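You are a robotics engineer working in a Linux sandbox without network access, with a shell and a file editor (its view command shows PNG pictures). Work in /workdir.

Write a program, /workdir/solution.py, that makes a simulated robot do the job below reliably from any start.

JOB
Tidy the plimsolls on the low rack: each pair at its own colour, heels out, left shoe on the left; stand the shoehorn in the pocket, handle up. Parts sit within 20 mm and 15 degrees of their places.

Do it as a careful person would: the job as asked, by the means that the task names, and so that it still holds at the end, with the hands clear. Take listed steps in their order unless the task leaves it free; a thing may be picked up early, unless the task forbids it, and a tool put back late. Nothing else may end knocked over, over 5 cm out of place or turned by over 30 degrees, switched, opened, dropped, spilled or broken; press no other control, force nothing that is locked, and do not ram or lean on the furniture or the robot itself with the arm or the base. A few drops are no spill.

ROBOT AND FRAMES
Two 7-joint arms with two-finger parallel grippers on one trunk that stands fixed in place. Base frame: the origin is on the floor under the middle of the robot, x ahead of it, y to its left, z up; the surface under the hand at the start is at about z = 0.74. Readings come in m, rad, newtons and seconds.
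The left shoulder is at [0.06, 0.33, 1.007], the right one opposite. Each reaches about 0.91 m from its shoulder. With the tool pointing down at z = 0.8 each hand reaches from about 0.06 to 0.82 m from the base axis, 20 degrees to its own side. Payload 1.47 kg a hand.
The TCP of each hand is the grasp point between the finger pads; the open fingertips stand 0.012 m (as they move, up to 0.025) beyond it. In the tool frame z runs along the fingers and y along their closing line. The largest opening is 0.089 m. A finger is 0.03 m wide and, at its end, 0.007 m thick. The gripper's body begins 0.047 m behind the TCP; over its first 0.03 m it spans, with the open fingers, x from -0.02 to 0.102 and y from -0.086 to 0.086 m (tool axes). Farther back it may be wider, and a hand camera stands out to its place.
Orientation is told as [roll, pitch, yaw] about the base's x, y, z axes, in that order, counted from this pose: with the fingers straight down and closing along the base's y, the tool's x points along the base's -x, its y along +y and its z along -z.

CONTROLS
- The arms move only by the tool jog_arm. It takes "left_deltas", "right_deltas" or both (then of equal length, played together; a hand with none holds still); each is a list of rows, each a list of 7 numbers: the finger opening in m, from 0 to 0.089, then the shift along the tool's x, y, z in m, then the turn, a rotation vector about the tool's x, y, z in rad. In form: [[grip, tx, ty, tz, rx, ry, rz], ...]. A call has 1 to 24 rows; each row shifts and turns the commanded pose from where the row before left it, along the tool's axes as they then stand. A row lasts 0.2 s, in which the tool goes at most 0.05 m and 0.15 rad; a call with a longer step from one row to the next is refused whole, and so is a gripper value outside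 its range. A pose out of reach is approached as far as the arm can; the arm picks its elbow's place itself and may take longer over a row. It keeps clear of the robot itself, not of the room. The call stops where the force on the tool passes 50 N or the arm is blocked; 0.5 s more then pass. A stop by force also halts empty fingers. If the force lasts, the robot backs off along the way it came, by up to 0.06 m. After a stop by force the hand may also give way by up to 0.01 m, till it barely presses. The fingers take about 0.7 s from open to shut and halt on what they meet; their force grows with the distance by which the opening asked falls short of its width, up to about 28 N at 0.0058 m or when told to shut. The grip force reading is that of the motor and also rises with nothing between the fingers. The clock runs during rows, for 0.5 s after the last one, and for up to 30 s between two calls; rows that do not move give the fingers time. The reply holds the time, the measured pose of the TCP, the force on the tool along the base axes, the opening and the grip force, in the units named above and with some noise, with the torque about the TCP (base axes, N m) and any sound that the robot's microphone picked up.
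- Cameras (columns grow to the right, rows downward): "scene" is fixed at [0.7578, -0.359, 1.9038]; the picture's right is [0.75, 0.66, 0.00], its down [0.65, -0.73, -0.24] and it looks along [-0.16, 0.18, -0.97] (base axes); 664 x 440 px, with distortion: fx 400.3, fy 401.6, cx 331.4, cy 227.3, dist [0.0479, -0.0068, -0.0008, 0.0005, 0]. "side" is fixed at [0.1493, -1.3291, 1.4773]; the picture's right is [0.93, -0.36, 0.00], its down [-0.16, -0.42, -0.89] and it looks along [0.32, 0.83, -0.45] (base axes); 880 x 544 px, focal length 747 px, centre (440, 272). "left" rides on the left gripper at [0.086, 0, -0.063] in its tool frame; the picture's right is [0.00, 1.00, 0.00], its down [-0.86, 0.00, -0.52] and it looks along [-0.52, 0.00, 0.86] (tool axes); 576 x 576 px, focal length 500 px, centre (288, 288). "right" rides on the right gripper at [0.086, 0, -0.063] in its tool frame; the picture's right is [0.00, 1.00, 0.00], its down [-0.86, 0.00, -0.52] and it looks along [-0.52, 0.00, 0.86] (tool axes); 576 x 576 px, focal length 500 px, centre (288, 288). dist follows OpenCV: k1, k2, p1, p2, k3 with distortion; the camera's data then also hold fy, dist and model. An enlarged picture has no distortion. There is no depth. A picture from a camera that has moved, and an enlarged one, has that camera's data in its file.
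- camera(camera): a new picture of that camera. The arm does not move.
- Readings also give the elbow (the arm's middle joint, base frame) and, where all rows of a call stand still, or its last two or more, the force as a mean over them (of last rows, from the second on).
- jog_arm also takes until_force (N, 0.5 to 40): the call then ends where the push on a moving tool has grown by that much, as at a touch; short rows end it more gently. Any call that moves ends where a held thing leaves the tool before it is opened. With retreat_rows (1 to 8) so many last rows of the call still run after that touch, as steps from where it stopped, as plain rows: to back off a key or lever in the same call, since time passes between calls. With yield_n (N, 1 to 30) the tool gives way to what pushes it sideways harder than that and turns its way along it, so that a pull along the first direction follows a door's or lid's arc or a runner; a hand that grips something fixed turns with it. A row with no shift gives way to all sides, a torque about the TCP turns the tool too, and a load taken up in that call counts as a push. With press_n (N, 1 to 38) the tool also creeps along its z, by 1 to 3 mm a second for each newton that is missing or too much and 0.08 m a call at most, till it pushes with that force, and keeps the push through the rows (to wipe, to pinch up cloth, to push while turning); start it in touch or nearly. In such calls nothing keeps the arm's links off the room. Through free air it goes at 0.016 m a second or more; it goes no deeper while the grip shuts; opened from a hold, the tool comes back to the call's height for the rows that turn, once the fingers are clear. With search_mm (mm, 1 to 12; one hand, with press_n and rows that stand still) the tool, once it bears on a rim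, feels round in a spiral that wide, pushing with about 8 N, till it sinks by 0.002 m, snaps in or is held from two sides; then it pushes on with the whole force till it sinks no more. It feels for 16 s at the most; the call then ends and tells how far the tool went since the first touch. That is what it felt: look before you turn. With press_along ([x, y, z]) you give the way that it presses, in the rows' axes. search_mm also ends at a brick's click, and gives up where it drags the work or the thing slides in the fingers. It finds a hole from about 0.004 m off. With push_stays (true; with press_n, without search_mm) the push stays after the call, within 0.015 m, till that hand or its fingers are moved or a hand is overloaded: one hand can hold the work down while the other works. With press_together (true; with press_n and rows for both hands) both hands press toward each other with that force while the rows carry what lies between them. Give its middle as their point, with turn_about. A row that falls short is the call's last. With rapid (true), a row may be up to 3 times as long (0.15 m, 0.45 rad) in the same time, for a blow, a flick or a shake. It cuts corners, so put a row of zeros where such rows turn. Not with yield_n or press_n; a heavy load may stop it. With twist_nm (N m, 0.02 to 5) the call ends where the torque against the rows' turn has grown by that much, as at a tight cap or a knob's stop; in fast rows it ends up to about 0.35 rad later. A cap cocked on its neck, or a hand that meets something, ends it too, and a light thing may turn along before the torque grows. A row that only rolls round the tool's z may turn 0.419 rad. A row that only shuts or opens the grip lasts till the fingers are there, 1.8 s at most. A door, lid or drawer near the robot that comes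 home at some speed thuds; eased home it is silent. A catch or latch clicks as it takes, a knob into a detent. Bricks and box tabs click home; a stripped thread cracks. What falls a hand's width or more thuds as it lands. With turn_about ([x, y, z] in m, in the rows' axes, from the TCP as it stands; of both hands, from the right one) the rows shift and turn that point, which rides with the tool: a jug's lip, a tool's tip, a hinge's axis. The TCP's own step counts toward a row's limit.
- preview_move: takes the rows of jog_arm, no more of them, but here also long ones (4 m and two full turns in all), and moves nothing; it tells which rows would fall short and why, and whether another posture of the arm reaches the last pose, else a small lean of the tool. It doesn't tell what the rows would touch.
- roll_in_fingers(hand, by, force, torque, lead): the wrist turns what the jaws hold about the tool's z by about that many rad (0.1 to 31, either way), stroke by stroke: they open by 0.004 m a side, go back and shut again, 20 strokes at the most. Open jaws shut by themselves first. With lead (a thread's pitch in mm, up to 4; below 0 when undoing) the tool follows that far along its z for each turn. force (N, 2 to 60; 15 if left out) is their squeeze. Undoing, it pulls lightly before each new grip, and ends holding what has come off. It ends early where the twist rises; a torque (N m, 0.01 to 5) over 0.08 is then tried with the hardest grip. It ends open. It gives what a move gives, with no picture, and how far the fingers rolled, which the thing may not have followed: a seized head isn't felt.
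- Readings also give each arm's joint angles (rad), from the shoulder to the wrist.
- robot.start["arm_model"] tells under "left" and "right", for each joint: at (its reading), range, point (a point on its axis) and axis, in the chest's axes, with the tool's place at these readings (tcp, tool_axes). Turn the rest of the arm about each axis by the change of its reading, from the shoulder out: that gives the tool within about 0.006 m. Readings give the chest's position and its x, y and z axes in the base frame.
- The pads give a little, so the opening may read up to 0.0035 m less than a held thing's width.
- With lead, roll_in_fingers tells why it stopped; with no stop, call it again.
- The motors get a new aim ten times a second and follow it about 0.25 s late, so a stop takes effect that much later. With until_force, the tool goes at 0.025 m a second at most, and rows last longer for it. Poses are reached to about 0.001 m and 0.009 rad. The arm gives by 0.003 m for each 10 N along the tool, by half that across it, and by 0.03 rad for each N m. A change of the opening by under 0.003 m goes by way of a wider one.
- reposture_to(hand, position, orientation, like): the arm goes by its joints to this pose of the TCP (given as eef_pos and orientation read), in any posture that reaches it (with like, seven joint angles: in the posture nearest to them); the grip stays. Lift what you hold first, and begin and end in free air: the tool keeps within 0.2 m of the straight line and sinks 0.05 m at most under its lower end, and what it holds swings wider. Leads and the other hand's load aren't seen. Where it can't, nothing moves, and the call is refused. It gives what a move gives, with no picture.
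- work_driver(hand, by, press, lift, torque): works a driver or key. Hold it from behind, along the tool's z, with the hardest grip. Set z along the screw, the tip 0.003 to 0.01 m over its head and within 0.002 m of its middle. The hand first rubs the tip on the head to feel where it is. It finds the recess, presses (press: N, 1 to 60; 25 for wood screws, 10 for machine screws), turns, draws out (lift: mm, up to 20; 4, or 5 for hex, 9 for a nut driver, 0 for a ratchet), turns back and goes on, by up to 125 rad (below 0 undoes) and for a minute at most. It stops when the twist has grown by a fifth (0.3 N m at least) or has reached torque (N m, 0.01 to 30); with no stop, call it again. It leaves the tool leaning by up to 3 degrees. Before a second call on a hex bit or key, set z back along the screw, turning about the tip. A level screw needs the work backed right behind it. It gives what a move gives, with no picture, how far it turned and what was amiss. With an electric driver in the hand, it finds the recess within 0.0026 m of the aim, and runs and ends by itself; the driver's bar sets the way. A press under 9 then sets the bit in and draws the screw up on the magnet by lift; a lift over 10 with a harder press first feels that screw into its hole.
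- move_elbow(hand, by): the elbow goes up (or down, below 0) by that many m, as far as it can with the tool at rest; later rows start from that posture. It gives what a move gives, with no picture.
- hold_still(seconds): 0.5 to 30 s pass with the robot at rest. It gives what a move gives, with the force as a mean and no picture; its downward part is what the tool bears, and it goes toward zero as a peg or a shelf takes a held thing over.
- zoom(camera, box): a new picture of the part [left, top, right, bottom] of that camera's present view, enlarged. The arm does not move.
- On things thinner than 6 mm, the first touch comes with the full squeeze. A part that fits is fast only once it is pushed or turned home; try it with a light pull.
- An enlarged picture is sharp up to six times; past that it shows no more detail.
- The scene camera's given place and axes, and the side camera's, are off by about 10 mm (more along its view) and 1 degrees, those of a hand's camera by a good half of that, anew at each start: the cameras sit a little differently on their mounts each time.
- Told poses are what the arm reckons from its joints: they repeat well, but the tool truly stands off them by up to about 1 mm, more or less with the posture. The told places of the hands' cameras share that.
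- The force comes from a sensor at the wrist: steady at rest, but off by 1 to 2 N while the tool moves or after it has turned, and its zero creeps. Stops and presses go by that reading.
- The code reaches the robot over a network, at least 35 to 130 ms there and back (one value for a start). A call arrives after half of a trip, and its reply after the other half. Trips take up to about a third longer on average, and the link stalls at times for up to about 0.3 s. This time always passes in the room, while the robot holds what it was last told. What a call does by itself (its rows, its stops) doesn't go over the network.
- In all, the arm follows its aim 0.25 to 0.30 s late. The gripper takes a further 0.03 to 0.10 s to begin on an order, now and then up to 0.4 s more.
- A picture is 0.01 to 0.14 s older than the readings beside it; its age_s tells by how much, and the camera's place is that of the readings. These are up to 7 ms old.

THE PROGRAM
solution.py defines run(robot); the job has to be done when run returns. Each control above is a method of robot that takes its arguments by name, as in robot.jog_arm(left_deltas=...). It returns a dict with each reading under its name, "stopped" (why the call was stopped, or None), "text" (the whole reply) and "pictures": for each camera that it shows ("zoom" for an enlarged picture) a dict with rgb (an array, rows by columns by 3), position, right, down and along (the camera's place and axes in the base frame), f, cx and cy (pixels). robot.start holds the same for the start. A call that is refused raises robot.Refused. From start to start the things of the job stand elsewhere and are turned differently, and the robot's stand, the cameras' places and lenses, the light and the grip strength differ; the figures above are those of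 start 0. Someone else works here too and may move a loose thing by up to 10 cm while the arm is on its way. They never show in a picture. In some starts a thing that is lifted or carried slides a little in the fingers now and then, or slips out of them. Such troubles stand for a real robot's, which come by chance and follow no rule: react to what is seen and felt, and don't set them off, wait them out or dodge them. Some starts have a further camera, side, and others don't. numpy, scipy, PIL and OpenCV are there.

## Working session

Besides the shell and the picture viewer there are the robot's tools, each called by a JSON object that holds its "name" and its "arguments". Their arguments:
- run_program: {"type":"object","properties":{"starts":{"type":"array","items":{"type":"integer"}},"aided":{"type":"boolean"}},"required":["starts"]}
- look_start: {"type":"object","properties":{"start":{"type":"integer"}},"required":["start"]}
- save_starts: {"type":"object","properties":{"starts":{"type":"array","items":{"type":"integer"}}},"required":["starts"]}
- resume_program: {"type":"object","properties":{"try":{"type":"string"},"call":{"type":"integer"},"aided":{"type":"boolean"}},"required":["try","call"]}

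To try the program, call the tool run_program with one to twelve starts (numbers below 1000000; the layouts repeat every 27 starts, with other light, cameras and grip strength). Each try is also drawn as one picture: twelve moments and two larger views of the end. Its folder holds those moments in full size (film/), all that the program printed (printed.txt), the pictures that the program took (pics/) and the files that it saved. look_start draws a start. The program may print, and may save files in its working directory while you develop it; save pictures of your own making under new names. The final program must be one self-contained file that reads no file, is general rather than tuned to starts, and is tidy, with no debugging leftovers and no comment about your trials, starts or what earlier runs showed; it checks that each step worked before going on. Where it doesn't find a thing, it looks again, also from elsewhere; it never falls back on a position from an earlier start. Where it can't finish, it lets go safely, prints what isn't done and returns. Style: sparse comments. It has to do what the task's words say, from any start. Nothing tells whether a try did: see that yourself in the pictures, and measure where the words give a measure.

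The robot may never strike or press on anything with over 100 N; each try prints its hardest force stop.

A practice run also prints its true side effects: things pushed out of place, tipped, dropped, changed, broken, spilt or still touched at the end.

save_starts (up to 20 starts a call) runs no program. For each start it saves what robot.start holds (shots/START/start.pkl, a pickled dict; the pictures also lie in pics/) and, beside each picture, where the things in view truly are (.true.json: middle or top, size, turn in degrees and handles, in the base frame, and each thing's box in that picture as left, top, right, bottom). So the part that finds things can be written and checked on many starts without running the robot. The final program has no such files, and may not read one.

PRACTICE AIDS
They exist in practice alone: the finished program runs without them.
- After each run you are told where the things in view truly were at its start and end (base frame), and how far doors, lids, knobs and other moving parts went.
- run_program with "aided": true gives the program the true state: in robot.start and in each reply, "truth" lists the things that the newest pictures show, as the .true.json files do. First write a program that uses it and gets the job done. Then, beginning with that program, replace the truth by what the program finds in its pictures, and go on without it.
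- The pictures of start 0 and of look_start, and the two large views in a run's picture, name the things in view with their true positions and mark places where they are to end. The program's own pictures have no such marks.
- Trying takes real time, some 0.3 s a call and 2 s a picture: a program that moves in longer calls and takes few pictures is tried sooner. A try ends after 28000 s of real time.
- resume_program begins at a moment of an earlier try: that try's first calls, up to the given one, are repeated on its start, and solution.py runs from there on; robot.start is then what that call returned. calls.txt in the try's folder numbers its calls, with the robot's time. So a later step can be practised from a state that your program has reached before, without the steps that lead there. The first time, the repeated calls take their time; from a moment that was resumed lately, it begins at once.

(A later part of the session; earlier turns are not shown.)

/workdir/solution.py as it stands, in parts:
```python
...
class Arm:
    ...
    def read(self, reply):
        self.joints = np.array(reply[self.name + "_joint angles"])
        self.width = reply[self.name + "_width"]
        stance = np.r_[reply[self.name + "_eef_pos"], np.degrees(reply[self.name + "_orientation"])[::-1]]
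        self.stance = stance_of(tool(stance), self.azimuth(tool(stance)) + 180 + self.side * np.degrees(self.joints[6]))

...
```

```bash
cd /workdir && sed -n 1260,1620p solution.py
```

```text
        """The move that takes a thing from this pose to its place once that is vacant."""
        picks = self.picks(thing, pose, final_grasps(thing))
        if thing is not self.horn:
            home = self.home(thing)
            return self.best_move(thing, picks, home, self.in_the_way(thing, home, 0.002))
        return self.best_move(thing, picks, self.in_pocket(0.004, 0.001))

    def table_move(self, thing, must_lead_on=False, picks=None):
        """A move to a bare spot of the table, if possible one from which the thing can go to its place."""
        picks = picks or self.picks(thing, thing.pose, any_grasps(thing))
        picks.sort(key=lambda p: p[0].cost + min(cost + 150 * self.failures[thing, arm, p[0].key]
                                                 for cost, arm, _ in p[1]))
        target = apply(self.rack, POCKET) if thing is self.horn else self.home(thing)[:3, 3]
        near_side = local(self.site, apply(self.rack, [BOARD, 0, 0]))[0] < 0
        lane = LANE + max(0.029 * near_side, 0.015 * (not thing.flat))
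        moves = []
        for along, yaw in grid(np.arange(-0.5, 0.51, 0.05), [90, -90]) if picks else ():
            spot = thing.lying(self.site @ frame([-lane, along, 0], yaw))
            if self.in_the_way(thing, spot, 0.04):
                continue
            found = [(extra, self.best_move(thing, picks[:14], goal)) for extra, goal in thing.releases(spot)]
            found = [(move.cost + extra, move) for extra, move in found if move]
            onward = found and self.final_move(thing, spot)
            if onward or not must_lead_on:
                detour = norm(spot[:3, 3] - thing.centre()) + norm(spot[:3, 3] - target)
                extra = 300 * detour + (onward.cost if onward else 1500) + 60 * thing.misses * RNG.random()
                moves += [(cost + extra, move) for cost, move in found]
        return min(moves, key=lambda m: m[0])[1] if moves else None

    def clearing_move(self, thing):
        """A move that takes away a neighbour, to give the fingers room."""
        neighbours = [t for t in self.in_the_way(thing, thing.pose, 0.06) if not (t is self.horn and self.horn_stands)]
        move = first(map(self.table_move, sorted(neighbours, key=lambda t: norm(t.centre() - thing.centre()))))
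        if move:
            thing.hemmed = thing.lost = True
            thing.misses += 1
        return move

    def next_shoe_move(self):
        todo = [s for s in self.shoes.values() if not s.lost and not self.at_home(s) and s.misses < TRIES]
        awkward = sorted((s for s in todo if s.hemmed or not s.flat), key=lambda s: -s.centre()[2])
        return (first(map(self.table_move, awkward)) or first(map(self.clearing_move, awkward))
                or self.sorting_move(todo) or first(map(self.clearing_move, todo)))

    def sorting_move(self, todo):
        direct = {shoe: self.final_move(shoe, shoe.pose) for shoe in todo if shoe.flat}
        blockers = {shoe: self.in_the_way(shoe, self.home(shoe), 0.001) for shoe in direct}
        ready = [move for shoe, move in direct.items() if move and not blockers[shoe]]
        if ready:
            return min(ready, key=lambda m: m.cost / 10 + 100 * (m.arm is not self.active) + 4000 * m.pick[2])
        relayed = [shoe for shoe in direct if not blockers[shoe]]
        blocking = sorted((t for t in self.things if t.misses < TRIES and any(t in b for b in blockers.values())),
                          key=lambda t: (t not in direct, direct.get(t) is not None))
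        options = [(thing, True) for thing in relayed + blocking[:3]] + [(thing, False) for thing in blocking]
        return first(itertools.starmap(self.table_move, options))

    # ---- handling

    def perform(self, move):
        arm, thing = self.use(move.arm), move.thing
        try:
            done = self.within_reach(move) and self.pick_up(move) and self.deliver(move)
            if arm.held:
                self.put_back(move)
        except Slipped:
            print(f"The {thing.name} slipped out of the fingers.")
            thing.pose, thing.lost, thing.fell = tool(arm.stance) @ thing.grip, True, True
            arm.held = None
            arm.fingers(move.grasp.opening)
            arm.move(shifted(arm.stance, 0.03 * UP))
            return
        if not done:
            print(f"The {thing.name} needs another try.")
            thing.misses += 1
            self.failures.update([(thing, arm), (thing, arm, move.grasp.key)])

    def within_reach(self, move):
        arm = move.arm
        start, end = self.above(arm, move.pick), self.above(arm, move.place)
        for last_try in (False, True):
            if arm.can_move([*self.route(arm, arm.stance, start), move.pick, start,
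                             *self.route(arm, start, end), move.place]):
                return True
            if not last_try:
                self.park(arm, straighten=True)
        return False

    def pick_up(self, move):
        arm, thing, planned = move.arm, move.thing, move.thing.pose
        arm.opening = move.grasp.opening
        if not (self.travel(arm, self.above(arm, move.pick)) and self.confirm(thing, arm)):
            return False
        pick = stance_of(thing.pose @ np.linalg.inv(planned) @ tool(move.pick), move.pick[3])
        feel = 0.006 if thing is self.horn and thing.flat else 0
        if arm.move(backed(pick, 0.06), step=0.03):
            if not arm.move(backed(pick, -feel), step=0.004, until_force=3 if feel else 6):
                arm.move(backed(arm.stance, 0.001 if feel else 0.003))
        if norm(arm.stance[:3] - pick[:3]) < (0.006 if feel else 0.012) and self.confirm(thing, arm):
            hand = tool(arm.stance)
            arm.shut(gently=not (thing.flat and within(move.grasp.pose, move.grasp.settled, 0.001, 1)))
            if 0.012 < arm.width < move.grasp.opening - 0.003:
                thing.grip = np.linalg.inv(move.grasp.settled) @ move.grasp.pose @ np.linalg.inv(hand) @ thing.pose
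                arm.held = thing
                if thing is self.horn:
                    thing.measure(arm.view)
                if feel and tilt(way_out(hand)) > 8:  # a slanted pinch is weak: drag it into the open first
                    arm.move(shifted(arm.stance, 0.03 * unit(way_out(hand) * [1, 1, 0.05])), step=0.006)
                if thing.steep():  # its low end may be caught under something: draw it out lengthwise
                    arm.move(shifted(arm.stance, 0.06 * np.sign(thing.pose[2, 0]) * thing.pose[:3, 0]),
                             step=0.005, until_force=10)
                arm.move(backed(arm.stance, 0.06), step=0.02)
                return True
            arm.fingers(move.grasp.opening)
        arm.move(backed(arm.stance, 0.06), step=0.02)
        thing.lost, thing.hemmed = True, thing.misses > 0
        return False

    def deliver(self, move):
        if move.thing is not self.horn:
            return self.set_down(move)
        return self.insert(move) if tilt(move.goal[:, 0]) < 45 else self.lay_horn(move)

    def levelled(self, move):
        """The stance that makes up for a shoe's slide in the fingers, or None if it hangs anyhow."""
        arm, shoe = move.arm, move.thing
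        shoe.grip = np.linalg.inv(move.grasp.settled)
        slide = shoe.slide(arm.look(), tool(arm.stance), arm.width)
        if slide is None:
            shoe.grip, shoe.flat = swung([0, 0.04, -70]) @ shoe.grip, False
            return None
        shoe.grip = swung(slide) @ shoe.grip
        for share in (1, 0.75, 0.5, 0.25) if abs(slide[2]) > 10 else ():
            pose = tool(move.place) @ np.linalg.inv(swung(slide * [1, 1, share]))
            for _, same, stance in self.stances(pose, move.grasp.opening, self.obstacles(shoe)):
                if same is arm and abs(stance[3] - move.place[3]) < 90:
                    return stance
        return shifted(move.place, -slide[0] * tool(move.place)[:3, 0])

    def lower(self, arm, stance):
        """Go down till the held thing touches; tells whether that came no sooner than expected."""
        near = shifted(stance, 0.065 * UP)
        if arm.move(near, step=0.025) if arm.held.flat else arm.move(near, step=0.01, until_force=4):
            arm.move(shifted(stance, -(0.003 if arm.held.flat else 0.012) * UP), step=0.005, until_force=4)
        return arm.stance[2] < stance[2] + 0.018

    def release(self, arm, opening, grounded):
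        thing, arm.held = arm.held, None
        thing.pose, thing.lost = tool(arm.stance) @ thing.grip, True
        thing.fell, thing.hemmed = not grounded, False
        arm.fingers(opening)
        arm.move(backed(arm.stance, 0.06), step=0.02)

    def lay_horn(self, move):
        if not self.travel(move.arm, shifted(move.place, 0.065 * UP)):
            return False
        self.release(move.arm, move.grasp.opening, self.lower(move.arm, move.place))
        return True

    def set_down(self, move):
        arm, shoe = move.arm, move.thing
        if not self.travel(arm, self.above(arm, move.place)):
            return False
        homeward = within(move.goal, self.home(shoe), 0.001, 1)
        stance = self.levelled(move)
        if stance is None and homeward:
            return self.set_aside(move)
        grounded = self.lower(arm, move.place if stance is None else stance)
        if not grounded:
            for other in self.in_the_way(shoe, move.goal, 0.11):
                other.lost = True
            if homeward:
                return self.set_aside(move)
        self.release(arm, move.grasp.opening, grounded)
        shoe.placings += homeward
        if grounded and tilt(move.goal[:, 2]) < 5:
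            shoe.found(move.goal, flat=True)
            arm.move(self.above(arm, move.place), step=0.03)
            self.confirm(shoe, arm)
        return True

    def set_aside(self, move):
        """Take a shoe that cannot go down in its place to the table instead."""
        arm, shoe = move.arm, move.thing
        arm.move(shifted(arm.stance, 0.04 * UP), step=0.01)
        shoe.pose = move.goal
        detour = self.table_move(shoe, picks=[(move.grasp, [(0, arm, move.place)])])
        if detour:
            self.set_down(detour)
        return False

    def put_back(self, move):
        self.travel(move.arm, self.above(move.arm, move.pick))
        self.release(move.arm, move.grasp.opening, self.lower(move.arm, move.pick))

    # ---- the shoehorn

    def locate_pocket(self):
        for end, pitch in itertools.product((1, -1), (33, 40)):
            expected = POCKET * [1, end, 1]
            spot = apply(self.rack, expected)
            view = self.look_at(self.arm_near(spot), spot, 90 * np.sign(local(self.site, spot)[1]), pitch, 0.26)
            self.pocket = find_pocket(view, self.rack, expected)
            if self.pocket is not None:
                return
        raise Stuck("the pocket was not found")

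    def insert(self, move):
        arm, horn = move.arm, self.horn
        outward = self.rack[:3, 1] * np.sign(self.pocket[1])
        beside = shifted(move.place, 0.045 * UP - LANE * self.site[:3, 0])
        arm.move(*self.route(arm, arm.stance, beside))
        if not self.travel(arm, shifted(move.place, 0.135 * UP)):
            return False
        for nudge in (0, 0.004, -0.004, 0.008, -0.008):
            if not horn.regauge(arm.look(), tool(arm.stance)):
                return False
            seat = shifted(stance_of(move.goal @ np.linalg.inv(horn.grip), move.place[3]), nudge * outward)
            if not within(tool(seat), tool(move.place), 0.035, 15):
                return False
            seat = raised(seat, move.place[2])
            arm.move(shifted(seat, 0.125 * UP), step=0.02)
            rim = [shifted(seat, height * UP) for height in np.arange(0.068, 0.045, -0.002)]
            if arm.move(*rim, shifted(seat, 0.025 * UP), step=0.01, until_force=3) and self.blade_in_pocket(arm.look()):
                arm.move(shifted(seat, -0.005 * UP), step=0.002, until_force=2.5)
                horn.found(move.goal, flat=False)
                self.ease_off(arm)
                return self.horn_stands
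            arm.move(raised(arm.stance, seat[2] + 0.135), step=0.02)
        return False

    def ease_off(self, arm):
        """Let go of the standing shoehorn in two steps; if it tips or twists, set it straight again."""
        arm.held, seat, upright = None, arm.stance, self.in_pocket(0, 0)
        clear = shifted(seat, -0.06 * tool(seat)[:3, 2])
        for tries_left in range(4, -1, -1):
            arm.fingers(arm.width + 0.005, rows=8)
            arm.fingers(0.06, rows=10)
            arm.move(clear, step=0.02)
            self.check_horn()
            twist, _, lean = error = Rotation.from_matrix(
                upright[:3, :3].T @ self.horn.pose[:3, :3]).as_rotvec(degrees=True)
            if norm(error) < 11 - tries_left or not tries_left or not self.horn_stands:
                return
            arm.opening = 0.06
            if not (self.travel(self.use(arm), clear) and arm.move(seat, step=0.005, until_force=5)):
                return
            arm.fingers(0)
            if abs(lean) > 5:
                seat = shifted(seat, -0.003 * np.sign(lean) * upright[:3, 1])
            untwist = upright @ frame(roll=-np.clip(twist, -18, 18)) @ np.linalg.inv(upright)
            arm.move(stance_of(untwist @ tool(seat), seat[3]), step=0.002)

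    def blade_in_pocket(self, view):
        """The blade must show in the pocket's mouth, and pass behind the rack's hoop."""
        across = grid(np.linspace(-0.004, 0.004, 5), [-0.002, 0, 0.002], [0])
        hoop = [self.pocket[0], HOOP[0] * np.sign(self.pocket[1]), HOOP[1]]
        pixels = view.pixels(apply(self.rack, [self.pocket + across, hoop + across]))
        in_mouth, on_hoop = sample(view.maps["purple"], pixels, 0).mean(1)
        return in_mouth > 80 and on_hoop < 200

    def check_horn(self):
        """Look from two sides for a handle that stands out of the pocket at the right height."""
        spot = apply(self.rack, self.pocket + [0, 0, 0.06])
        arm, end = self.arm_near(spot), np.sign(local(self.site, spot)[1])
        views = [self.look_at(arm, spot, yaw * end, -5, 0.25) for yaw in (90, 30)]
        matcher = Matcher(self.horn, views, part=self.horn.points[:, 0] > 0.03)
        leans = grid([-0.004, 0, 0.004], np.arange(-12, 13, 1.5), np.arange(-12, 13, 1.5))
        seated, proud = (matcher.scores([self.in_pocket(lift, *lean) for lean in leans]) for lift in (0, 0.02))
        self.horn_stands = seated.max() > max(proud.max(), 0.68)
        self.horn.lost = not self.horn_stands
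        if self.horn_stands:
            pose = self.in_pocket(0, *leans[seated.argmax()])
            self.horn.pose = pose @ frame(roll=ring_twist(views, pose))

    # ---- the steps

    def sort_shoes(self):
        for _ in range(70):
            for thing in self.things:
                if thing.lost and thing.misses < TRIES:
                    self.find(thing)
            move = self.next_shoe_move()
            if not move:
                return
            self.perform(move)

    def inspect(self):
        """Look along the whole rack; tells whether every shoe is in its place."""
        views = []
        for along in self.active.side * CARD_PITCH * np.array([2.25, 0.75, -0.75, -2.25]):
            spot = apply(self.site, [0, along, 0.08])
            views.append(self.look_at(self.arm_near(spot), spot, 180, 28, 0.31))
        cards = read_cards(views, self.order)
        if cards and not within(cards[0], self.rack, 0.005, 0.6):
            self.set_rack(cards[0])
        confirmed = [shoe for view in views for shoe in self.observe(view)]
        for shoe in self.shoes.values():
            if shoe not in confirmed and shoe.misses < TRIES:
                shoe.lost = True
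                self.find(shoe)
        return all(map(self.at_home, self.shoes.values()))

    def stand_horn(self):
        horn = self.horn
        if self.pocket is None:
            self.locate_pocket()
        if self.horn_stands:
            self.check_horn()
        for _ in range(2 * TRIES):
            if self.horn_stands or horn.misses >= TRIES or not self.find(horn):
                return
            if tilt(horn.pose[:, 0]) < 15 and norm(horn.centre() - self.in_pocket(0, 0)[:3, 3]) < 0.011:
                self.horn_stands = True
                return
            move = horn.flat and self.final_move(horn, horn.pose) or self.table_move(horn) or self.clearing_move(horn)
            if not move:
                return
            self.perform(move)

    def work(self):
        self.survey()
        for _ in range(3):
            for _ in range(3):
                self.sort_shoes()
                if self.inspect():
                    break
            self.stand_horn()
            if self.inspect() and self.horn_stands:
                return

    def let_go(self, arm):
        """Set down what the hand holds on whatever lies below it."""
        with suppress(Slipped):
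            arm.move(shifted(arm.stance, UP * (TABLE - arm.stance[2])), step=0.01, until_force=4)
        arm.held.lost, arm.held = True, None
        arm.fingers(min(arm.width + 0.03, WIDE))

    def finish(self):
        for arm in self.arms:
            with suppress(self.robot.Refused):
                if arm.held:
                    self.let_go(arm)
                self.park(arm)
        undone = [s.name for s in self.shoes.values() if s.lost or not within(s.pose, self.home(s), 0.017, 13)]
        undone += [self.horn.name] * (not self.horn_stands)
        print("Not in place: " + ", ".join(undone) if undone else "All plimsolls and the shoehorn are in place.")


def run(robot):
    job = Job(robot)
    try:
        job.work()
    except (Stuck, robot.Refused) as problem:
        print("Stopped:", problem)
    job.finish()
```

```bash
cd /workdir && cp solution.py dev/solution_033.py && python - <<'E'
import ast,re
src=open('solution.py').read()
t=ast.parse(src)
names=set()
for n in ast.walk(t):
    if isinstance(n,(ast.FunctionDef,ast.ClassDef)): names.add(n.name)
    elif isinstance(n,ast.Name) and isinstance(n.ctx,ast.Store): names.add(n.id)
    elif isinstance(n,ast.Attribute) and isinstance(n.ctx,ast.Store): names.add(n.attr)
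    elif isinstance(n,(ast.Import,ast.ImportFrom)):
        for a in n.names: names.add(a.asname or a.name)
print([n for n in names if len(re.findall(r'\b'+re.escape(n)+r'\b',src))<2])
print([s%27 for s in (50002,51002,52002,53003,54004,55005,56006,57008,58009,59011,60013,61015)])
E
```

```text
['run']
[25, 26, 0, 2, 4, 6, 8, 11, 13, 16, 19, 22]
```

{"name": "run_program", "arguments": {"starts": [50002,51002,52002,53003,54004,55005,56006,57008,58009,59011,60013,61015]}}

```text
start 50002: the program ran to its end; ended at 810 s after 456 calls; force stops 0; side effects: none; picture: runs/033_start50002/film.png
truly, at the start (base frame, m): low plimsoll rack middle [0.594, -0.126, 0.806], turned 90.0 degrees; yellow plimsoll middle [0.599, -0.263, 0.819], turned -179.0 degrees; yellow plimsoll middle [0.603, 0.253, 0.819], turned -1.0 degrees; blue plimsoll middle [0.605, -0.357, 0.819], turned -1.0 degrees; blue plimsoll middle [0.602, -0.435, 0.819], turned -2.0 degrees; pink plimsoll middle [0.604, -0.609, 0.819], turned 2.0 degrees; pink plimsoll middle [0.601, -0.013, 0.819], turned 178.0 degrees; green plimsoll middle [0.604, 0.331, 0.819], turned 2.0 degrees; green plimsoll middle [0.598, -0.529, 0.819], turned -178.0 degrees; orange plimsoll middle [0.604, 0.159, 0.819], turned 0.0 degrees; orange plimsoll middle [0.601, 0.081, 0.819], turned -2.0 degrees; white plimsoll middle [0.602, -0.093, 0.818], turned -1.0 degrees; white plimsoll middle [0.599, -0.185, 0.819], turned 178.0 degrees; shoehorn middle [0.397, -0.277, 0.747], turned -97.0 degrees
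truly, at the end (base frame, m): low plimsoll rack middle [0.594, -0.126, 0.806], turned 90.0 degrees; yellow plimsoll middle [0.602, -0.611, 0.819], turned -178.0 degrees; yellow plimsoll middle [0.601, -0.529, 0.819], turned 179.0 degrees; blue plimsoll middle [0.602, -0.437, 0.819], turned -179.0 degrees; blue plimsoll middle [0.602, -0.357, 0.819], turned 178.0 degrees; pink plimsoll middle [0.604, -0.261, 0.819], turned 180.0 degrees; pink plimsoll middle [0.603, -0.182, 0.819], turned 178.0 degrees; green plimsoll middle [0.602, -0.095, 0.819], turned -179.0 degrees; green plimsoll middle [0.603, -0.011, 0.819], turned 177.0 degrees; orange plimsoll middle [0.603, 0.08, 0.819], turned -179.0 degrees; orange plimsoll middle [0.602, 0.159, 0.819], turned 178.0 degrees; white plimsoll middle [0.603, 0.254, 0.818], turned -178.0 degrees; white plimsoll middle [0.603, 0.333, 0.819], turned 179.0 degrees; shoehorn middle [0.6, 0.407, 0.839], turned 91.0 degrees
The blue L plimsoll needs another try.
All plimsolls and the shoehorn are in place.

start 51002: the program ran to its end; ended at 1105 s after 623 calls; force stops 0; side effects: none; picture: runs/033_start51002/film.png
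truly, at the start (base frame, m): low plimsoll rack middle [0.59, 0.167, 0.806], turned 89.0 degrees; yellow plimsoll middle [0.593, 0.03, 0.819], turned -179.0 degrees; yellow plimsoll middle [0.605, 0.546, 0.819], turned -2.0 degrees; blue plimsoll middle [0.598, -0.065, 0.819], turned -2.0 degrees; blue plimsoll middle [0.594, -0.142, 0.819], turned -3.0 degrees; pink plimsoll middle [0.593, -0.316, 0.819], turned 1.0 degrees; pink plimsoll middle [0.599, 0.28, 0.819], turned 178.0 degrees; green plimsoll middle [0.607, 0.623, 0.819], turned 1.0 degrees; green plimsoll middle [0.588, -0.236, 0.819], turned -179.0 degrees; orange plimsoll middle [0.604, 0.451, 0.819], turned -1.0 degrees; orange plimsoll middle [0.601, 0.374, 0.819], turned -3.0 degrees; white plimsoll middle [0.598, 0.2, 0.818], turned -2.0 degrees; white plimsoll middle [0.594, 0.108, 0.819], turned 177.0 degrees; shoehorn middle [0.438, -0.278, 0.747], turned -92.0 degrees
truly, at the end (base frame, m): low plimsoll rack middle [0.59, 0.167, 0.806], turned 89.0 degrees; yellow plimsoll middle [0.59, -0.318, 0.819], turned -179.0 degrees; yellow plimsoll middle [0.591, -0.237, 0.819], turned 179.0 degrees; blue plimsoll middle [0.593, -0.144, 0.819], turned -180.0 degrees; blue plimsoll middle [0.594, -0.065, 0.819], turned 179.0 degrees; pink plimsoll middle [0.596, 0.032, 0.819], turned 180.0 degrees; pink plimsoll middle [0.598, 0.108, 0.819], turned 178.0 degrees; green plimsoll middle [0.599, 0.197, 0.819], turned -180.0 degrees; green plimsoll middle [0.601, 0.279, 0.819], turned 178.0 degrees; orange plimsoll middle [0.603, 0.372, 0.819], turned -180.0 degrees; orange plimsoll middle [0.604, 0.45, 0.819], turned 178.0 degrees; white plimsoll middle [0.605, 0.543, 0.818], turned -179.0 degrees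; white plimsoll middle [0.607, 0.626, 0.819], turned 177.0 degrees; shoehorn middle [0.606, 0.699, 0.839], turned 89.0 degrees
The yellow L plimsoll needs another try.
The shoehorn slipped out of the fingers.
The shoehorn needs another try.
All plimsolls and the shoehorn are in place.

start 52002: the program ran to its end; ended at 672 s after 395 calls; force stops 0; side effects: none; picture: runs/033_start52002/film.png
truly, at the start (base frame, m): low plimsoll rack middle [0.575, -0.113, 0.806], turned -89.0 degrees; yellow plimsoll middle [0.568, 0.023, 0.819], turned 2.0 degrees; yellow plimsoll middle [0.57, -0.493, 0.819], turned 179.0 degrees; blue plimsoll middle [0.561, 0.118, 0.819], turned 180.0 degrees; blue plimsoll middle [0.563, 0.195, 0.819], turned 178.0 degrees; pink plimsoll middle [0.558, 0.369, 0.819], turned -177.0 degrees; pink plimsoll middle [0.569, -0.226, 0.819], turned -1.0 degrees; green plimsoll middle [0.57, -0.57, 0.819], turned -177.0 degrees; green plimsoll middle [0.566, 0.29, 0.819], turned 2.0 degrees; orange plimsoll middle [0.568, -0.398, 0.819], turned -179.0 degrees; orange plimsoll middle [0.57, -0.321, 0.819], turned 178.0 degrees; white plimsoll middle [0.567, -0.146, 0.818], turned 179.0 degrees; white plimsoll middle [0.569, -0.054, 0.819], turned -2.0 degrees; shoehorn middle [0.378, -0.403, 0.747], turned -70.0 degrees
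truly, at the end (base frame, m): low plimsoll rack middle [0.575, -0.113, 0.806], turned -89.0 degrees; yellow plimsoll middle [0.563, 0.371, 0.819], turned 2.0 degrees; yellow plimsoll middle [0.564, 0.288, 0.819], turned 0.0 degrees; blue plimsoll middle [0.564, 0.196, 0.819], turned 2.0 degrees; blue plimsoll middle [0.565, 0.116, 0.819], turned -1.0 degrees; pink plimsoll middle [0.564, 0.021, 0.819], turned 2.0 degrees; pink plimsoll middle [0.566, -0.055, 0.819], turned 0.0 degrees; green plimsoll middle [0.565, -0.141, 0.819], turned 3.0 degrees; green plimsoll middle [0.568, -0.23, 0.819], turned 1.0 degrees; orange plimsoll middle [0.569, -0.319, 0.819], turned 3.0 degrees; orange plimsoll middle [0.57, -0.397, 0.819], turned -1.0 degrees; white plimsoll middle [0.571, -0.491, 0.818], turned 2.0 degrees; white plimsoll middle [0.571, -0.573, 0.819], turned -1.0 degrees; shoehorn middle [0.572, -0.646, 0.839], turned -90.0 degrees
All plimsolls and the shoehorn are in place.

start 53003: the program ran to its end; ended at 3758 s after 2057 calls; force stops 0; side effects: none; picture: runs/033_start53003/film.png
truly, at the start (base frame, m): low plimsoll rack middle [0.557, -0.046, 0.806], turned -88.0 degrees; yellow plimsoll middle [0.547, 0.09, 0.819], turned 3.0 degrees; yellow plimsoll middle [0.561, -0.425, 0.819], turned -179.0 degrees; blue plimsoll middle [0.538, 0.184, 0.819], turned -179.0 degrees; blue plimsoll middle [0.538, 0.262, 0.819], turned 180.0 degrees; pink plimsoll middle [0.53, 0.436, 0.819], turned -176.0 degrees; pink plimsoll middle [0.553, -0.159, 0.819], turned 0.0 degrees; green plimsoll middle [0.562, -0.503, 0.819], turned -176.0 degrees; green plimsoll middle [0.539, 0.356, 0.819], turned 4.0 degrees; orange plimsoll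 middle [0.557, -0.331, 0.819], turned -178.0 degrees; orange plimsoll middle [0.556, -0.253, 0.819], turned 180.0 degrees; white plimsoll middle [0.55, -0.079, 0.818], turned -179.0 degrees; white plimsoll middle [0.55, 0.013, 0.819], turned 0.0 degrees; shoehorn middle [0.315, -0.253, 0.747], turned -91.0 degrees; trail shoe middle [0.84, 0.118, 1.017], turned -1.0 degrees; trail shoe middle [0.838, 0.231, 1.017], turned 1.0 degrees
truly, at the end (base frame, m): low plimsoll rack middle [0.557, -0.046, 0.806], turned -88.0 degrees; yellow plimsoll middle [0.366, 0.26, 0.774], turned 92.0 degrees; yellow plimsoll middle [0.537, 0.356, 0.819], turned 1.0 degrees; blue plimsoll middle [0.54, 0.266, 0.819], turned 1.0 degrees; blue plimsoll middle [0.542, 0.184, 0.819], turned 1.0 degrees; pink plimsoll middle [0.53, 0.436, 0.819], turned -176.0 degrees; pink plimsoll middle [0.548, 0.011, 0.819], turned 0.0 degrees; green plimsoll middle [0.372, 0.011, 0.774], turned -87.0 degrees; green plimsoll middle [0.552, -0.159, 0.819], turned 1.0 degrees; orange plimsoll middle [0.554, -0.253, 0.819], turned 3.0 degrees; orange plimsoll middle [0.557, -0.333, 0.819], turned 0.0 degrees; white plimsoll middle [0.559, -0.425, 0.818], turned 3.0 degrees; white plimsoll middle [0.562, -0.506, 0.819], turned 0.0 degrees; shoehorn middle [0.567, -0.578, 0.839], turned -88.0 degrees
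The pink L plimsoll needs another try.
The green L plimsoll needs another try.
The yellow L plimsoll needs another try.
The yellow L plimsoll needs another try.
The yellow L plimsoll needs another try.
The green L plimsoll needs another try.
The blue R plimsoll needs another try.
The green L plimsoll needs another try.
The yellow L plimsoll needs another try.
The green L plimsoll needs another try.
The yellow L plimsoll needs another try.
The green L plimsoll needs another try.
The yellow L plimsoll needs another try.
The green L plimsoll needs another try.
The yellow L plimsoll needs another try.
The green L plimsoll needs another try.
The green L plimsoll needs another try.
The yellow L plimsoll needs another try.
The white L plimsoll needs another try.
The white L plimsoll needs another try.
The white L plimsoll needs another try.
The white L plimsoll needs another try.
The white L plimsoll needs another try.
The white L plimsoll needs another try.
The white R plimsoll needs another try.
Not in place: yellow L plimsoll, pink L plimsoll, green L plimsoll

start 54004: the program ran to its end; ended at 620 s after 363 calls; force stops 0; side effects: none; picture: runs/033_start54004/film.png
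truly, at the start (base frame, m): low plimsoll rack middle [0.609, 0.105, 0.806], turned -93.0 degrees; yellow plimsoll middle [0.611, 0.242, 0.819], turned -1.0 degrees; yellow plimsoll middle [0.582, -0.273, 0.819], turned 176.0 degrees; blue plimsoll middle [0.609, 0.337, 0.819], turned 177.0 degrees; blue plimsoll middle [0.616, 0.414, 0.819], turned 175.0 degrees; pink plimsoll middle [0.622, 0.588, 0.819], turned 180.0 degrees; pink plimsoll middle [0.597, -0.007, 0.819], turned -4.0 degrees; green plimsoll middle [0.578, -0.351, 0.819], turned 179.0 degrees; green plimsoll middle [0.625, 0.508, 0.819], turned -1.0 degrees; orange plimsoll middle [0.586, -0.179, 0.819], turned 177.0 degrees; orange plimsoll middle [0.592, -0.101, 0.819], turned 175.0 degrees; white plimsoll middle [0.6, 0.073, 0.818], turned 176.0 degrees; white plimsoll middle [0.607, 0.165, 0.819], turned -5.0 degrees; shoehorn middle [0.416, -0.213, 0.747], turned -98.0 degrees
truly, at the end (base frame, m): low plimsoll rack middle [0.609, 0.105, 0.806], turned -93.0 degrees; yellow plimsoll middle [0.626, 0.59, 0.819], turned -2.0 degrees; yellow plimsoll middle [0.621, 0.508, 0.819], turned -4.0 degrees; blue plimsoll middle [0.617, 0.416, 0.819], turned -2.0 degrees; blue plimsoll middle [0.612, 0.336, 0.819], turned -3.0 degrees; pink plimsoll middle [0.607, 0.241, 0.819], turned -3.0 degrees; pink plimsoll middle [0.604, 0.164, 0.819], turned -4.0 degrees; green plimsoll middle [0.599, 0.075, 0.819], turned -1.0 degrees; green plimsoll middle [0.596, -0.008, 0.819], turned -4.0 degrees; orange plimsoll middle [0.591, -0.1, 0.819], turned -1.0 degrees; orange plimsoll middle [0.587, -0.179, 0.819], turned -4.0 degrees; white plimsoll middle [0.581, -0.274, 0.818], turned -2.0 degrees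; white plimsoll middle [0.579, -0.353, 0.819], turned -3.0 degrees; shoehorn middle [0.576, -0.426, 0.839], turned -95.0 degrees
All plimsolls and the shoehorn are in place.

start 55005: the program ran to its end; ended at 665 s after 382 calls; force stops 0; side effects: none; picture: runs/033_start55005/film.png
truly, at the start (base frame, m): low plimsoll rack middle [0.536, 0.056, 0.806], turned -90.0 degrees; yellow plimsoll middle [0.53, 0.193, 0.819], turned 2.0 degrees; yellow plimsoll middle [0.53, -0.323, 0.819], turned 179.0 degrees; blue plimsoll middle [0.524, 0.287, 0.819], turned 180.0 degrees; blue plimsoll middle [0.526, 0.365, 0.819], turned 178.0 degrees; pink plimsoll middle [0.522, 0.539, 0.819], turned -177.0 degrees; pink plimsoll middle [0.53, -0.057, 0.819], turned -1.0 degrees; green plimsoll middle [0.53, -0.401, 0.819], turned -177.0 degrees; green plimsoll middle [0.53, 0.459, 0.819], turned 2.0 degrees; orange plimsoll middle [0.529, -0.229, 0.819], turned -180.0 degrees; orange plimsoll middle [0.531, -0.151, 0.819], turned 178.0 degrees; white plimsoll middle [0.529, 0.023, 0.818], turned 179.0 degrees; white plimsoll middle [0.531, 0.115, 0.819], turned -2.0 degrees; shoehorn middle [0.371, -0.181, 0.747], turned -75.0 degrees
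truly, at the end (base frame, m): low plimsoll rack middle [0.536, 0.056, 0.806], turned -90.0 degrees; yellow plimsoll middle [0.526, 0.541, 0.819], turned 2.0 degrees; yellow plimsoll middle [0.527, 0.459, 0.819], turned 0.0 degrees; blue plimsoll middle [0.527, 0.367, 0.819], turned 1.0 degrees; blue plimsoll middle [0.527, 0.288, 0.819], turned -1.0 degrees; pink plimsoll middle [0.527, 0.192, 0.819], turned 1.0 degrees; pink plimsoll middle [0.528, 0.116, 0.819], turned -1.0 degrees; green plimsoll middle [0.527, 0.026, 0.819], turned 2.0 degrees; green plimsoll middle [0.528, -0.056, 0.819], turned -1.0 degrees; orange plimsoll middle [0.528, -0.148, 0.819], turned 2.0 degrees; orange plimsoll middle [0.53, -0.228, 0.819], turned -1.0 degrees; white plimsoll middle [0.53, -0.319, 0.818], turned 1.0 degrees; white plimsoll middle [0.529, -0.402, 0.819], turned 0.0 degrees; shoehorn middle [0.533, -0.477, 0.839], turned -85.0 degrees
All plimsolls and the shoehorn are in place.

start 56006: the program ran to its end; ended at 662 s after 391 calls; force stops 0; side effects: none; picture: runs/033_start56006/film.png
truly, at the start (base frame, m): low plimsoll rack middle [0.545, 0.077, 0.806], turned -89.0 degrees; yellow plimsoll middle [0.536, 0.214, 0.819], turned 3.0 degrees; yellow plimsoll middle [0.546, -0.302, 0.819], turned -180.0 degrees; blue plimsoll middle [0.528, 0.308, 0.819], turned -179.0 degrees; blue plimsoll middle [0.529, 0.386, 0.819], turned 179.0 degrees; pink plimsoll middle [0.522, 0.56, 0.819], turned -176.0 degrees; pink plimsoll middle [0.541, -0.036, 0.819], turned 0.0 degrees; green plimsoll middle [0.547, -0.38, 0.819], turned -176.0 degrees; green plimsoll middle [0.53, 0.48, 0.819], turned 3.0 degrees; orange plimsoll middle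 [0.543, -0.208, 0.819], turned -179.0 degrees; orange plimsoll middle [0.543, -0.13, 0.819], turned 179.0 degrees; white plimsoll middle [0.538, 0.044, 0.818], turned -180.0 degrees; white plimsoll middle [0.538, 0.136, 0.819], turned -1.0 degrees; shoehorn middle [0.349, -0.192, 0.747], turned -86.0 degrees
truly, at the end (base frame, m): low plimsoll rack middle [0.545, 0.077, 0.806], turned -89.0 degrees; yellow plimsoll middle [0.527, 0.562, 0.819], turned 3.0 degrees; yellow plimsoll middle [0.528, 0.48, 0.819], turned 0.0 degrees; blue plimsoll middle [0.53, 0.387, 0.819], turned 2.0 degrees; blue plimsoll middle [0.531, 0.309, 0.819], turned 0.0 degrees; pink plimsoll middle [0.533, 0.213, 0.819], turned 1.0 degrees; pink plimsoll middle [0.535, 0.135, 0.819], turned 0.0 degrees; green plimsoll middle [0.538, 0.046, 0.819], turned 3.0 degrees; green plimsoll middle [0.539, -0.036, 0.819], turned 0.0 degrees; orange plimsoll middle [0.542, -0.129, 0.819], turned 2.0 degrees; orange plimsoll middle [0.544, -0.209, 0.819], turned 0.0 degrees; white plimsoll middle [0.544, -0.3, 0.818], turned 2.0 degrees; white plimsoll middle [0.547, -0.382, 0.819], turned 1.0 degrees; shoehorn middle [0.554, -0.456, 0.839], turned -87.0 degrees
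All plimsolls and the shoehorn are in place.

start 57008: the program ran to its end; ended at 709 s after 412 calls; force stops 0; side effects: none; picture: runs/033_start57008/film.png
truly, at the start (base frame, m): low plimsoll rack middle [0.624, 0.139, 0.806], turned -91.0 degrees; yellow plimsoll middle [0.621, 0.276, 0.819], turned 1.0 degrees; yellow plimsoll middle [0.612, -0.24, 0.819], turned 178.0 degrees; blue plimsoll middle [0.616, 0.37, 0.819], turned 179.0 degrees; blue plimsoll middle [0.619, 0.448, 0.819], turned 177.0 degrees; pink plimsoll middle [0.618, 0.622, 0.819], turned -178.0 degrees; pink plimsoll middle [0.616, 0.026, 0.819], turned -2.0 degrees; green plimsoll middle [0.611, -0.318, 0.819], turned -178.0 degrees; green plimsoll middle [0.624, 0.542, 0.819], turned 1.0 degrees; orange plimsoll middle [0.612, -0.146, 0.819], turned 179.0 degrees; orange plimsoll middle [0.615, -0.068, 0.819], turned 177.0 degrees; white plimsoll middle [0.617, 0.106, 0.818], turned 178.0 degrees; white plimsoll middle [0.62, 0.198, 0.819], turned -3.0 degrees; shoehorn middle [0.442, -0.243, 0.747], turned -119.0 degrees
truly, at the end (base frame, m): low plimsoll rack middle [0.624, 0.139, 0.806], turned -91.0 degrees; yellow plimsoll middle [0.623, 0.623, 0.819], turned 1.0 degrees; yellow plimsoll middle [0.624, 0.542, 0.819], turned -2.0 degrees; blue plimsoll middle [0.621, 0.449, 0.819], turned 0.0 degrees; blue plimsoll middle [0.62, 0.37, 0.819], turned -2.0 degrees; pink plimsoll middle [0.618, 0.275, 0.819], turned -1.0 degrees; pink plimsoll middle [0.617, 0.198, 0.819], turned -2.0 degrees; green plimsoll middle [0.617, 0.108, 0.819], turned 0.0 degrees; green plimsoll middle [0.615, 0.026, 0.819], turned -3.0 degrees; orange plimsoll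 middle [0.614, -0.066, 0.819], turned 0.0 degrees; orange plimsoll middle [0.613, -0.145, 0.819], turned -2.0 degrees; white plimsoll middle [0.612, -0.24, 0.818], turned -1.0 degrees; white plimsoll middle [0.61, -0.319, 0.819], turned -2.0 degrees; shoehorn middle [0.617, -0.394, 0.839], turned -90.0 degrees
The white R plimsoll needs another try.
All plimsolls and the shoehorn are in place.

start 58009: the program ran to its end; ended at 639 s after 365 calls; force stops 0; side effects: none; picture: runs/033_start58009/film.png
truly, at the start (base frame, m): low plimsoll rack middle [0.562, 0.198, 0.806], turned -91.0 degrees; yellow plimsoll middle [0.559, 0.335, 0.819], turned 1.0 degrees; yellow plimsoll middle [0.548, -0.181, 0.819], turned 178.0 degrees; blue plimsoll middle [0.554, 0.429, 0.819], turned 178.0 degrees; blue plimsoll middle [0.558, 0.507, 0.819], turned 177.0 degrees; pink plimsoll middle [0.558, 0.681, 0.819], turned -178.0 degrees; pink plimsoll middle [0.553, 0.085, 0.819], turned -2.0 degrees; green plimsoll middle [0.546, -0.259, 0.819], turned -179.0 degrees; green plimsoll middle [0.564, 0.601, 0.819], turned 1.0 degrees; orange plimsoll middle [0.548, -0.087, 0.819], turned 179.0 degrees; orange plimsoll middle [0.552, -0.009, 0.819], turned 177.0 degrees; white plimsoll middle [0.554, 0.165, 0.818], turned 178.0 degrees; white plimsoll middle [0.558, 0.257, 0.819], turned -3.0 degrees; shoehorn middle [0.394, -0.102, 0.747], turned -100.0 degrees
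truly, at the end (base frame, m): low plimsoll rack middle [0.562, 0.198, 0.806], turned -91.0 degrees; yellow plimsoll middle [0.563, 0.685, 0.819], turned 0.0 degrees; yellow plimsoll middle [0.561, 0.602, 0.819], turned -2.0 degrees; blue plimsoll middle [0.559, 0.509, 0.819], turned 0.0 degrees; blue plimsoll middle [0.559, 0.429, 0.819], turned -2.0 degrees; pink plimsoll middle [0.556, 0.333, 0.819], turned -1.0 degrees; pink plimsoll middle [0.556, 0.258, 0.819], turned -2.0 degrees; green plimsoll middle [0.553, 0.169, 0.819], turned 0.0 degrees; green plimsoll middle [0.551, 0.085, 0.819], turned -2.0 degrees; orange plimsoll middle [0.55, -0.008, 0.819], turned 0.0 degrees; orange plimsoll middle [0.549, -0.086, 0.819], turned -2.0 degrees; white plimsoll middle [0.546, -0.183, 0.818], turned 1.0 degrees; white plimsoll middle [0.546, -0.261, 0.819], turned -2.0 degrees; shoehorn middle [0.543, -0.334, 0.839], turned -91.0 degrees; scrubbing brush middle [0.437, -0.779, 0.782], turned -10.0 degrees
All plimsolls and the shoehorn are in place.

start 59011: the program ran to its end; ended at 705 s after 430 calls; force stops 0; side effects: none; picture: runs/033_start59011/film.png
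truly, at the start (base frame, m): low plimsoll rack middle [0.523, -0.077, 0.806], turned -93.0 degrees; yellow plimsoll middle [0.525, 0.06, 0.819], turned -2.0 degrees; yellow plimsoll middle [0.495, -0.455, 0.819], turned 176.0 degrees; blue plimsoll middle [0.524, 0.155, 0.819], turned 176.0 degrees; blue plimsoll middle [0.531, 0.232, 0.819], turned 175.0 degrees; pink plimsoll middle [0.537, 0.406, 0.819], turned 179.0 degrees; pink plimsoll middle [0.51, -0.189, 0.819], turned -4.0 degrees; green plimsoll middle [0.49, -0.533, 0.819], turned 179.0 degrees; green plimsoll middle [0.54, 0.326, 0.819], turned -1.0 degrees; orange plimsoll middle [0.499, -0.361, 0.819], turned 177.0 degrees; orange plimsoll middle [0.505, -0.283, 0.819], turned 175.0 degrees; white plimsoll middle [0.514, -0.109, 0.818], turned 176.0 degrees; white plimsoll middle [0.521, -0.017, 0.819], turned -5.0 degrees; shoehorn middle [0.318, -0.221, 0.747], turned -79.0 degrees
truly, at the end (base frame, m): low plimsoll rack middle [0.523, -0.077, 0.806], turned -93.0 degrees; yellow plimsoll middle [0.537, 0.409, 0.819], turned 1.0 degrees; yellow plimsoll middle [0.538, 0.327, 0.819], turned -4.0 degrees; blue plimsoll middle [0.533, 0.234, 0.819], turned -2.0 degrees; blue plimsoll middle [0.529, 0.154, 0.819], turned -4.0 degrees; pink plimsoll middle [0.523, 0.062, 0.819], turned -2.0 degrees; pink plimsoll middle [0.522, -0.018, 0.819], turned -5.0 degrees; green plimsoll middle [0.516, -0.109, 0.819], turned -3.0 degrees; green plimsoll middle [0.509, -0.192, 0.819], turned -4.0 degrees; orange plimsoll middle [0.506, -0.283, 0.819], turned -2.0 degrees; orange plimsoll middle [0.502, -0.363, 0.819], turned -5.0 degrees; white plimsoll middle [0.495, -0.455, 0.818], turned -2.0 degrees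; white plimsoll middle [0.492, -0.536, 0.819], turned -5.0 degrees; shoehorn middle [0.49, -0.608, 0.839], turned -95.0 degrees
The yellow L plimsoll needs another try.
All plimsolls and the shoehorn are in place.

start 60013: the program ran to its end; ended at 643 s after 371 calls; force stops 0; side effects: none; picture: runs/033_start60013/film.png
truly, at the start (base frame, m): low plimsoll rack middle [0.671, -0.018, 0.806], turned -86.0 degrees; yellow plimsoll middle [0.657, 0.119, 0.819], turned 5.0 degrees; yellow plimsoll middle [0.687, -0.396, 0.819], turned -177.0 degrees; blue plimsoll middle [0.645, 0.212, 0.819], turned -177.0 degrees; blue plimsoll middle [0.643, 0.29, 0.819], turned -179.0 degrees; pink plimsoll middle [0.629, 0.464, 0.819], turned -174.0 degrees; pink plimsoll middle [0.671, -0.131, 0.819], turned 2.0 degrees; green plimsoll middle [0.691, -0.474, 0.819], turned -174.0 degrees; green plimsoll middle [0.641, 0.384, 0.819], turned 5.0 degrees; orange plimsoll middle [0.68, -0.303, 0.819], turned -176.0 degrees; orange plimsoll middle [0.677, -0.225, 0.819], turned -179.0 degrees; white plimsoll middle [0.666, -0.051, 0.818], turned -178.0 degrees; white plimsoll middle [0.662, 0.041, 0.819], turned 1.0 degrees; shoehorn middle [0.479, -0.272, 0.747], turned -105.0 degrees
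truly, at the end (base frame, m): low plimsoll rack middle [0.671, -0.018, 0.806], turned -86.0 degrees; yellow plimsoll middle [0.633, 0.468, 0.819], turned 5.0 degrees; yellow plimsoll middle [0.637, 0.386, 0.819], turned 3.0 degrees; blue plimsoll middle [0.644, 0.293, 0.819], turned 5.0 degrees; blue plimsoll middle [0.649, 0.214, 0.819], turned 3.0 degrees; pink plimsoll middle [0.655, 0.119, 0.819], turned 4.0 degrees; pink plimsoll middle [0.657, 0.042, 0.819], turned 3.0 degrees; green plimsoll middle [0.665, -0.049, 0.819], turned 5.0 degrees; green plimsoll middle [0.673, -0.133, 0.819], turned 3.0 degrees; orange plimsoll middle [0.674, -0.223, 0.819], turned 4.0 degrees; orange plimsoll middle [0.681, -0.302, 0.819], turned 3.0 degrees; white plimsoll middle [0.686, -0.397, 0.818], turned 4.0 degrees; white plimsoll middle [0.692, -0.477, 0.819], turned 3.0 degrees; shoehorn middle [0.698, -0.549, 0.839], turned -88.0 degrees
The yellow R plimsoll needs another try.
All plimsolls and the shoehorn are in place.

start 61015: the program ran to its end; ended at 709 s after 397 calls; force stops 0; side effects: none; picture: runs/033_start61015/film.png
truly, at the start (base frame, m): low plimsoll rack middle [0.681, 0.129, 0.806], turned -90.0 degrees; yellow plimsoll middle [0.675, 0.266, 0.819], turned 2.0 degrees; yellow plimsoll middle [0.676, -0.25, 0.819], turned 179.0 degrees; blue plimsoll middle [0.668, 0.36, 0.819], turned 180.0 degrees; blue plimsoll middle [0.671, 0.438, 0.819], turned 178.0 degrees; pink plimsoll middle [0.667, 0.612, 0.819], turned -177.0 degrees; pink plimsoll middle [0.675, 0.016, 0.819], turned -1.0 degrees; green plimsoll middle [0.676, -0.328, 0.819], turned -177.0 degrees; green plimsoll middle [0.674, 0.532, 0.819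], turned 2.0 degrees; orange plimsoll middle [0.674, -0.156, 0.819], turned -180.0 degrees; orange plimsoll middle [0.676, -0.078, 0.819], turned 178.0 degrees; white plimsoll middle [0.674, 0.096, 0.818], turned 179.0 degrees; white plimsoll middle [0.676, 0.188, 0.819], turned -2.0 degrees; shoehorn middle [0.506, -0.148, 0.747], turned -82.0 degrees
truly, at the end (base frame, m): low plimsoll rack middle [0.681, 0.129, 0.806], turned -90.0 degrees; yellow plimsoll middle [0.671, 0.613, 0.819], turned 1.0 degrees; yellow plimsoll middle [0.671, 0.532, 0.819], turned -1.0 degrees; blue plimsoll middle [0.672, 0.438, 0.819], turned 1.0 degrees; blue plimsoll middle [0.672, 0.36, 0.819], turned -1.0 degrees; pink plimsoll middle [0.671, 0.265, 0.819], turned 1.0 degrees; pink plimsoll middle [0.673, 0.188, 0.819], turned -1.0 degrees; green plimsoll middle [0.673, 0.098, 0.819], turned 1.0 degrees; green plimsoll middle [0.674, 0.016, 0.819], turned -1.0 degrees; orange plimsoll middle [0.674, -0.077, 0.819], turned 1.0 degrees; orange plimsoll middle [0.675, -0.155, 0.819], turned -1.0 degrees; white plimsoll middle [0.675, -0.25, 0.818], turned 3.0 degrees; white plimsoll middle [0.677, -0.329, 0.819], turned 1.0 degrees; shoehorn middle [0.687, -0.404, 0.839], turned -88.0 degrees
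All plimsolls and the shoehorn are in place.
```

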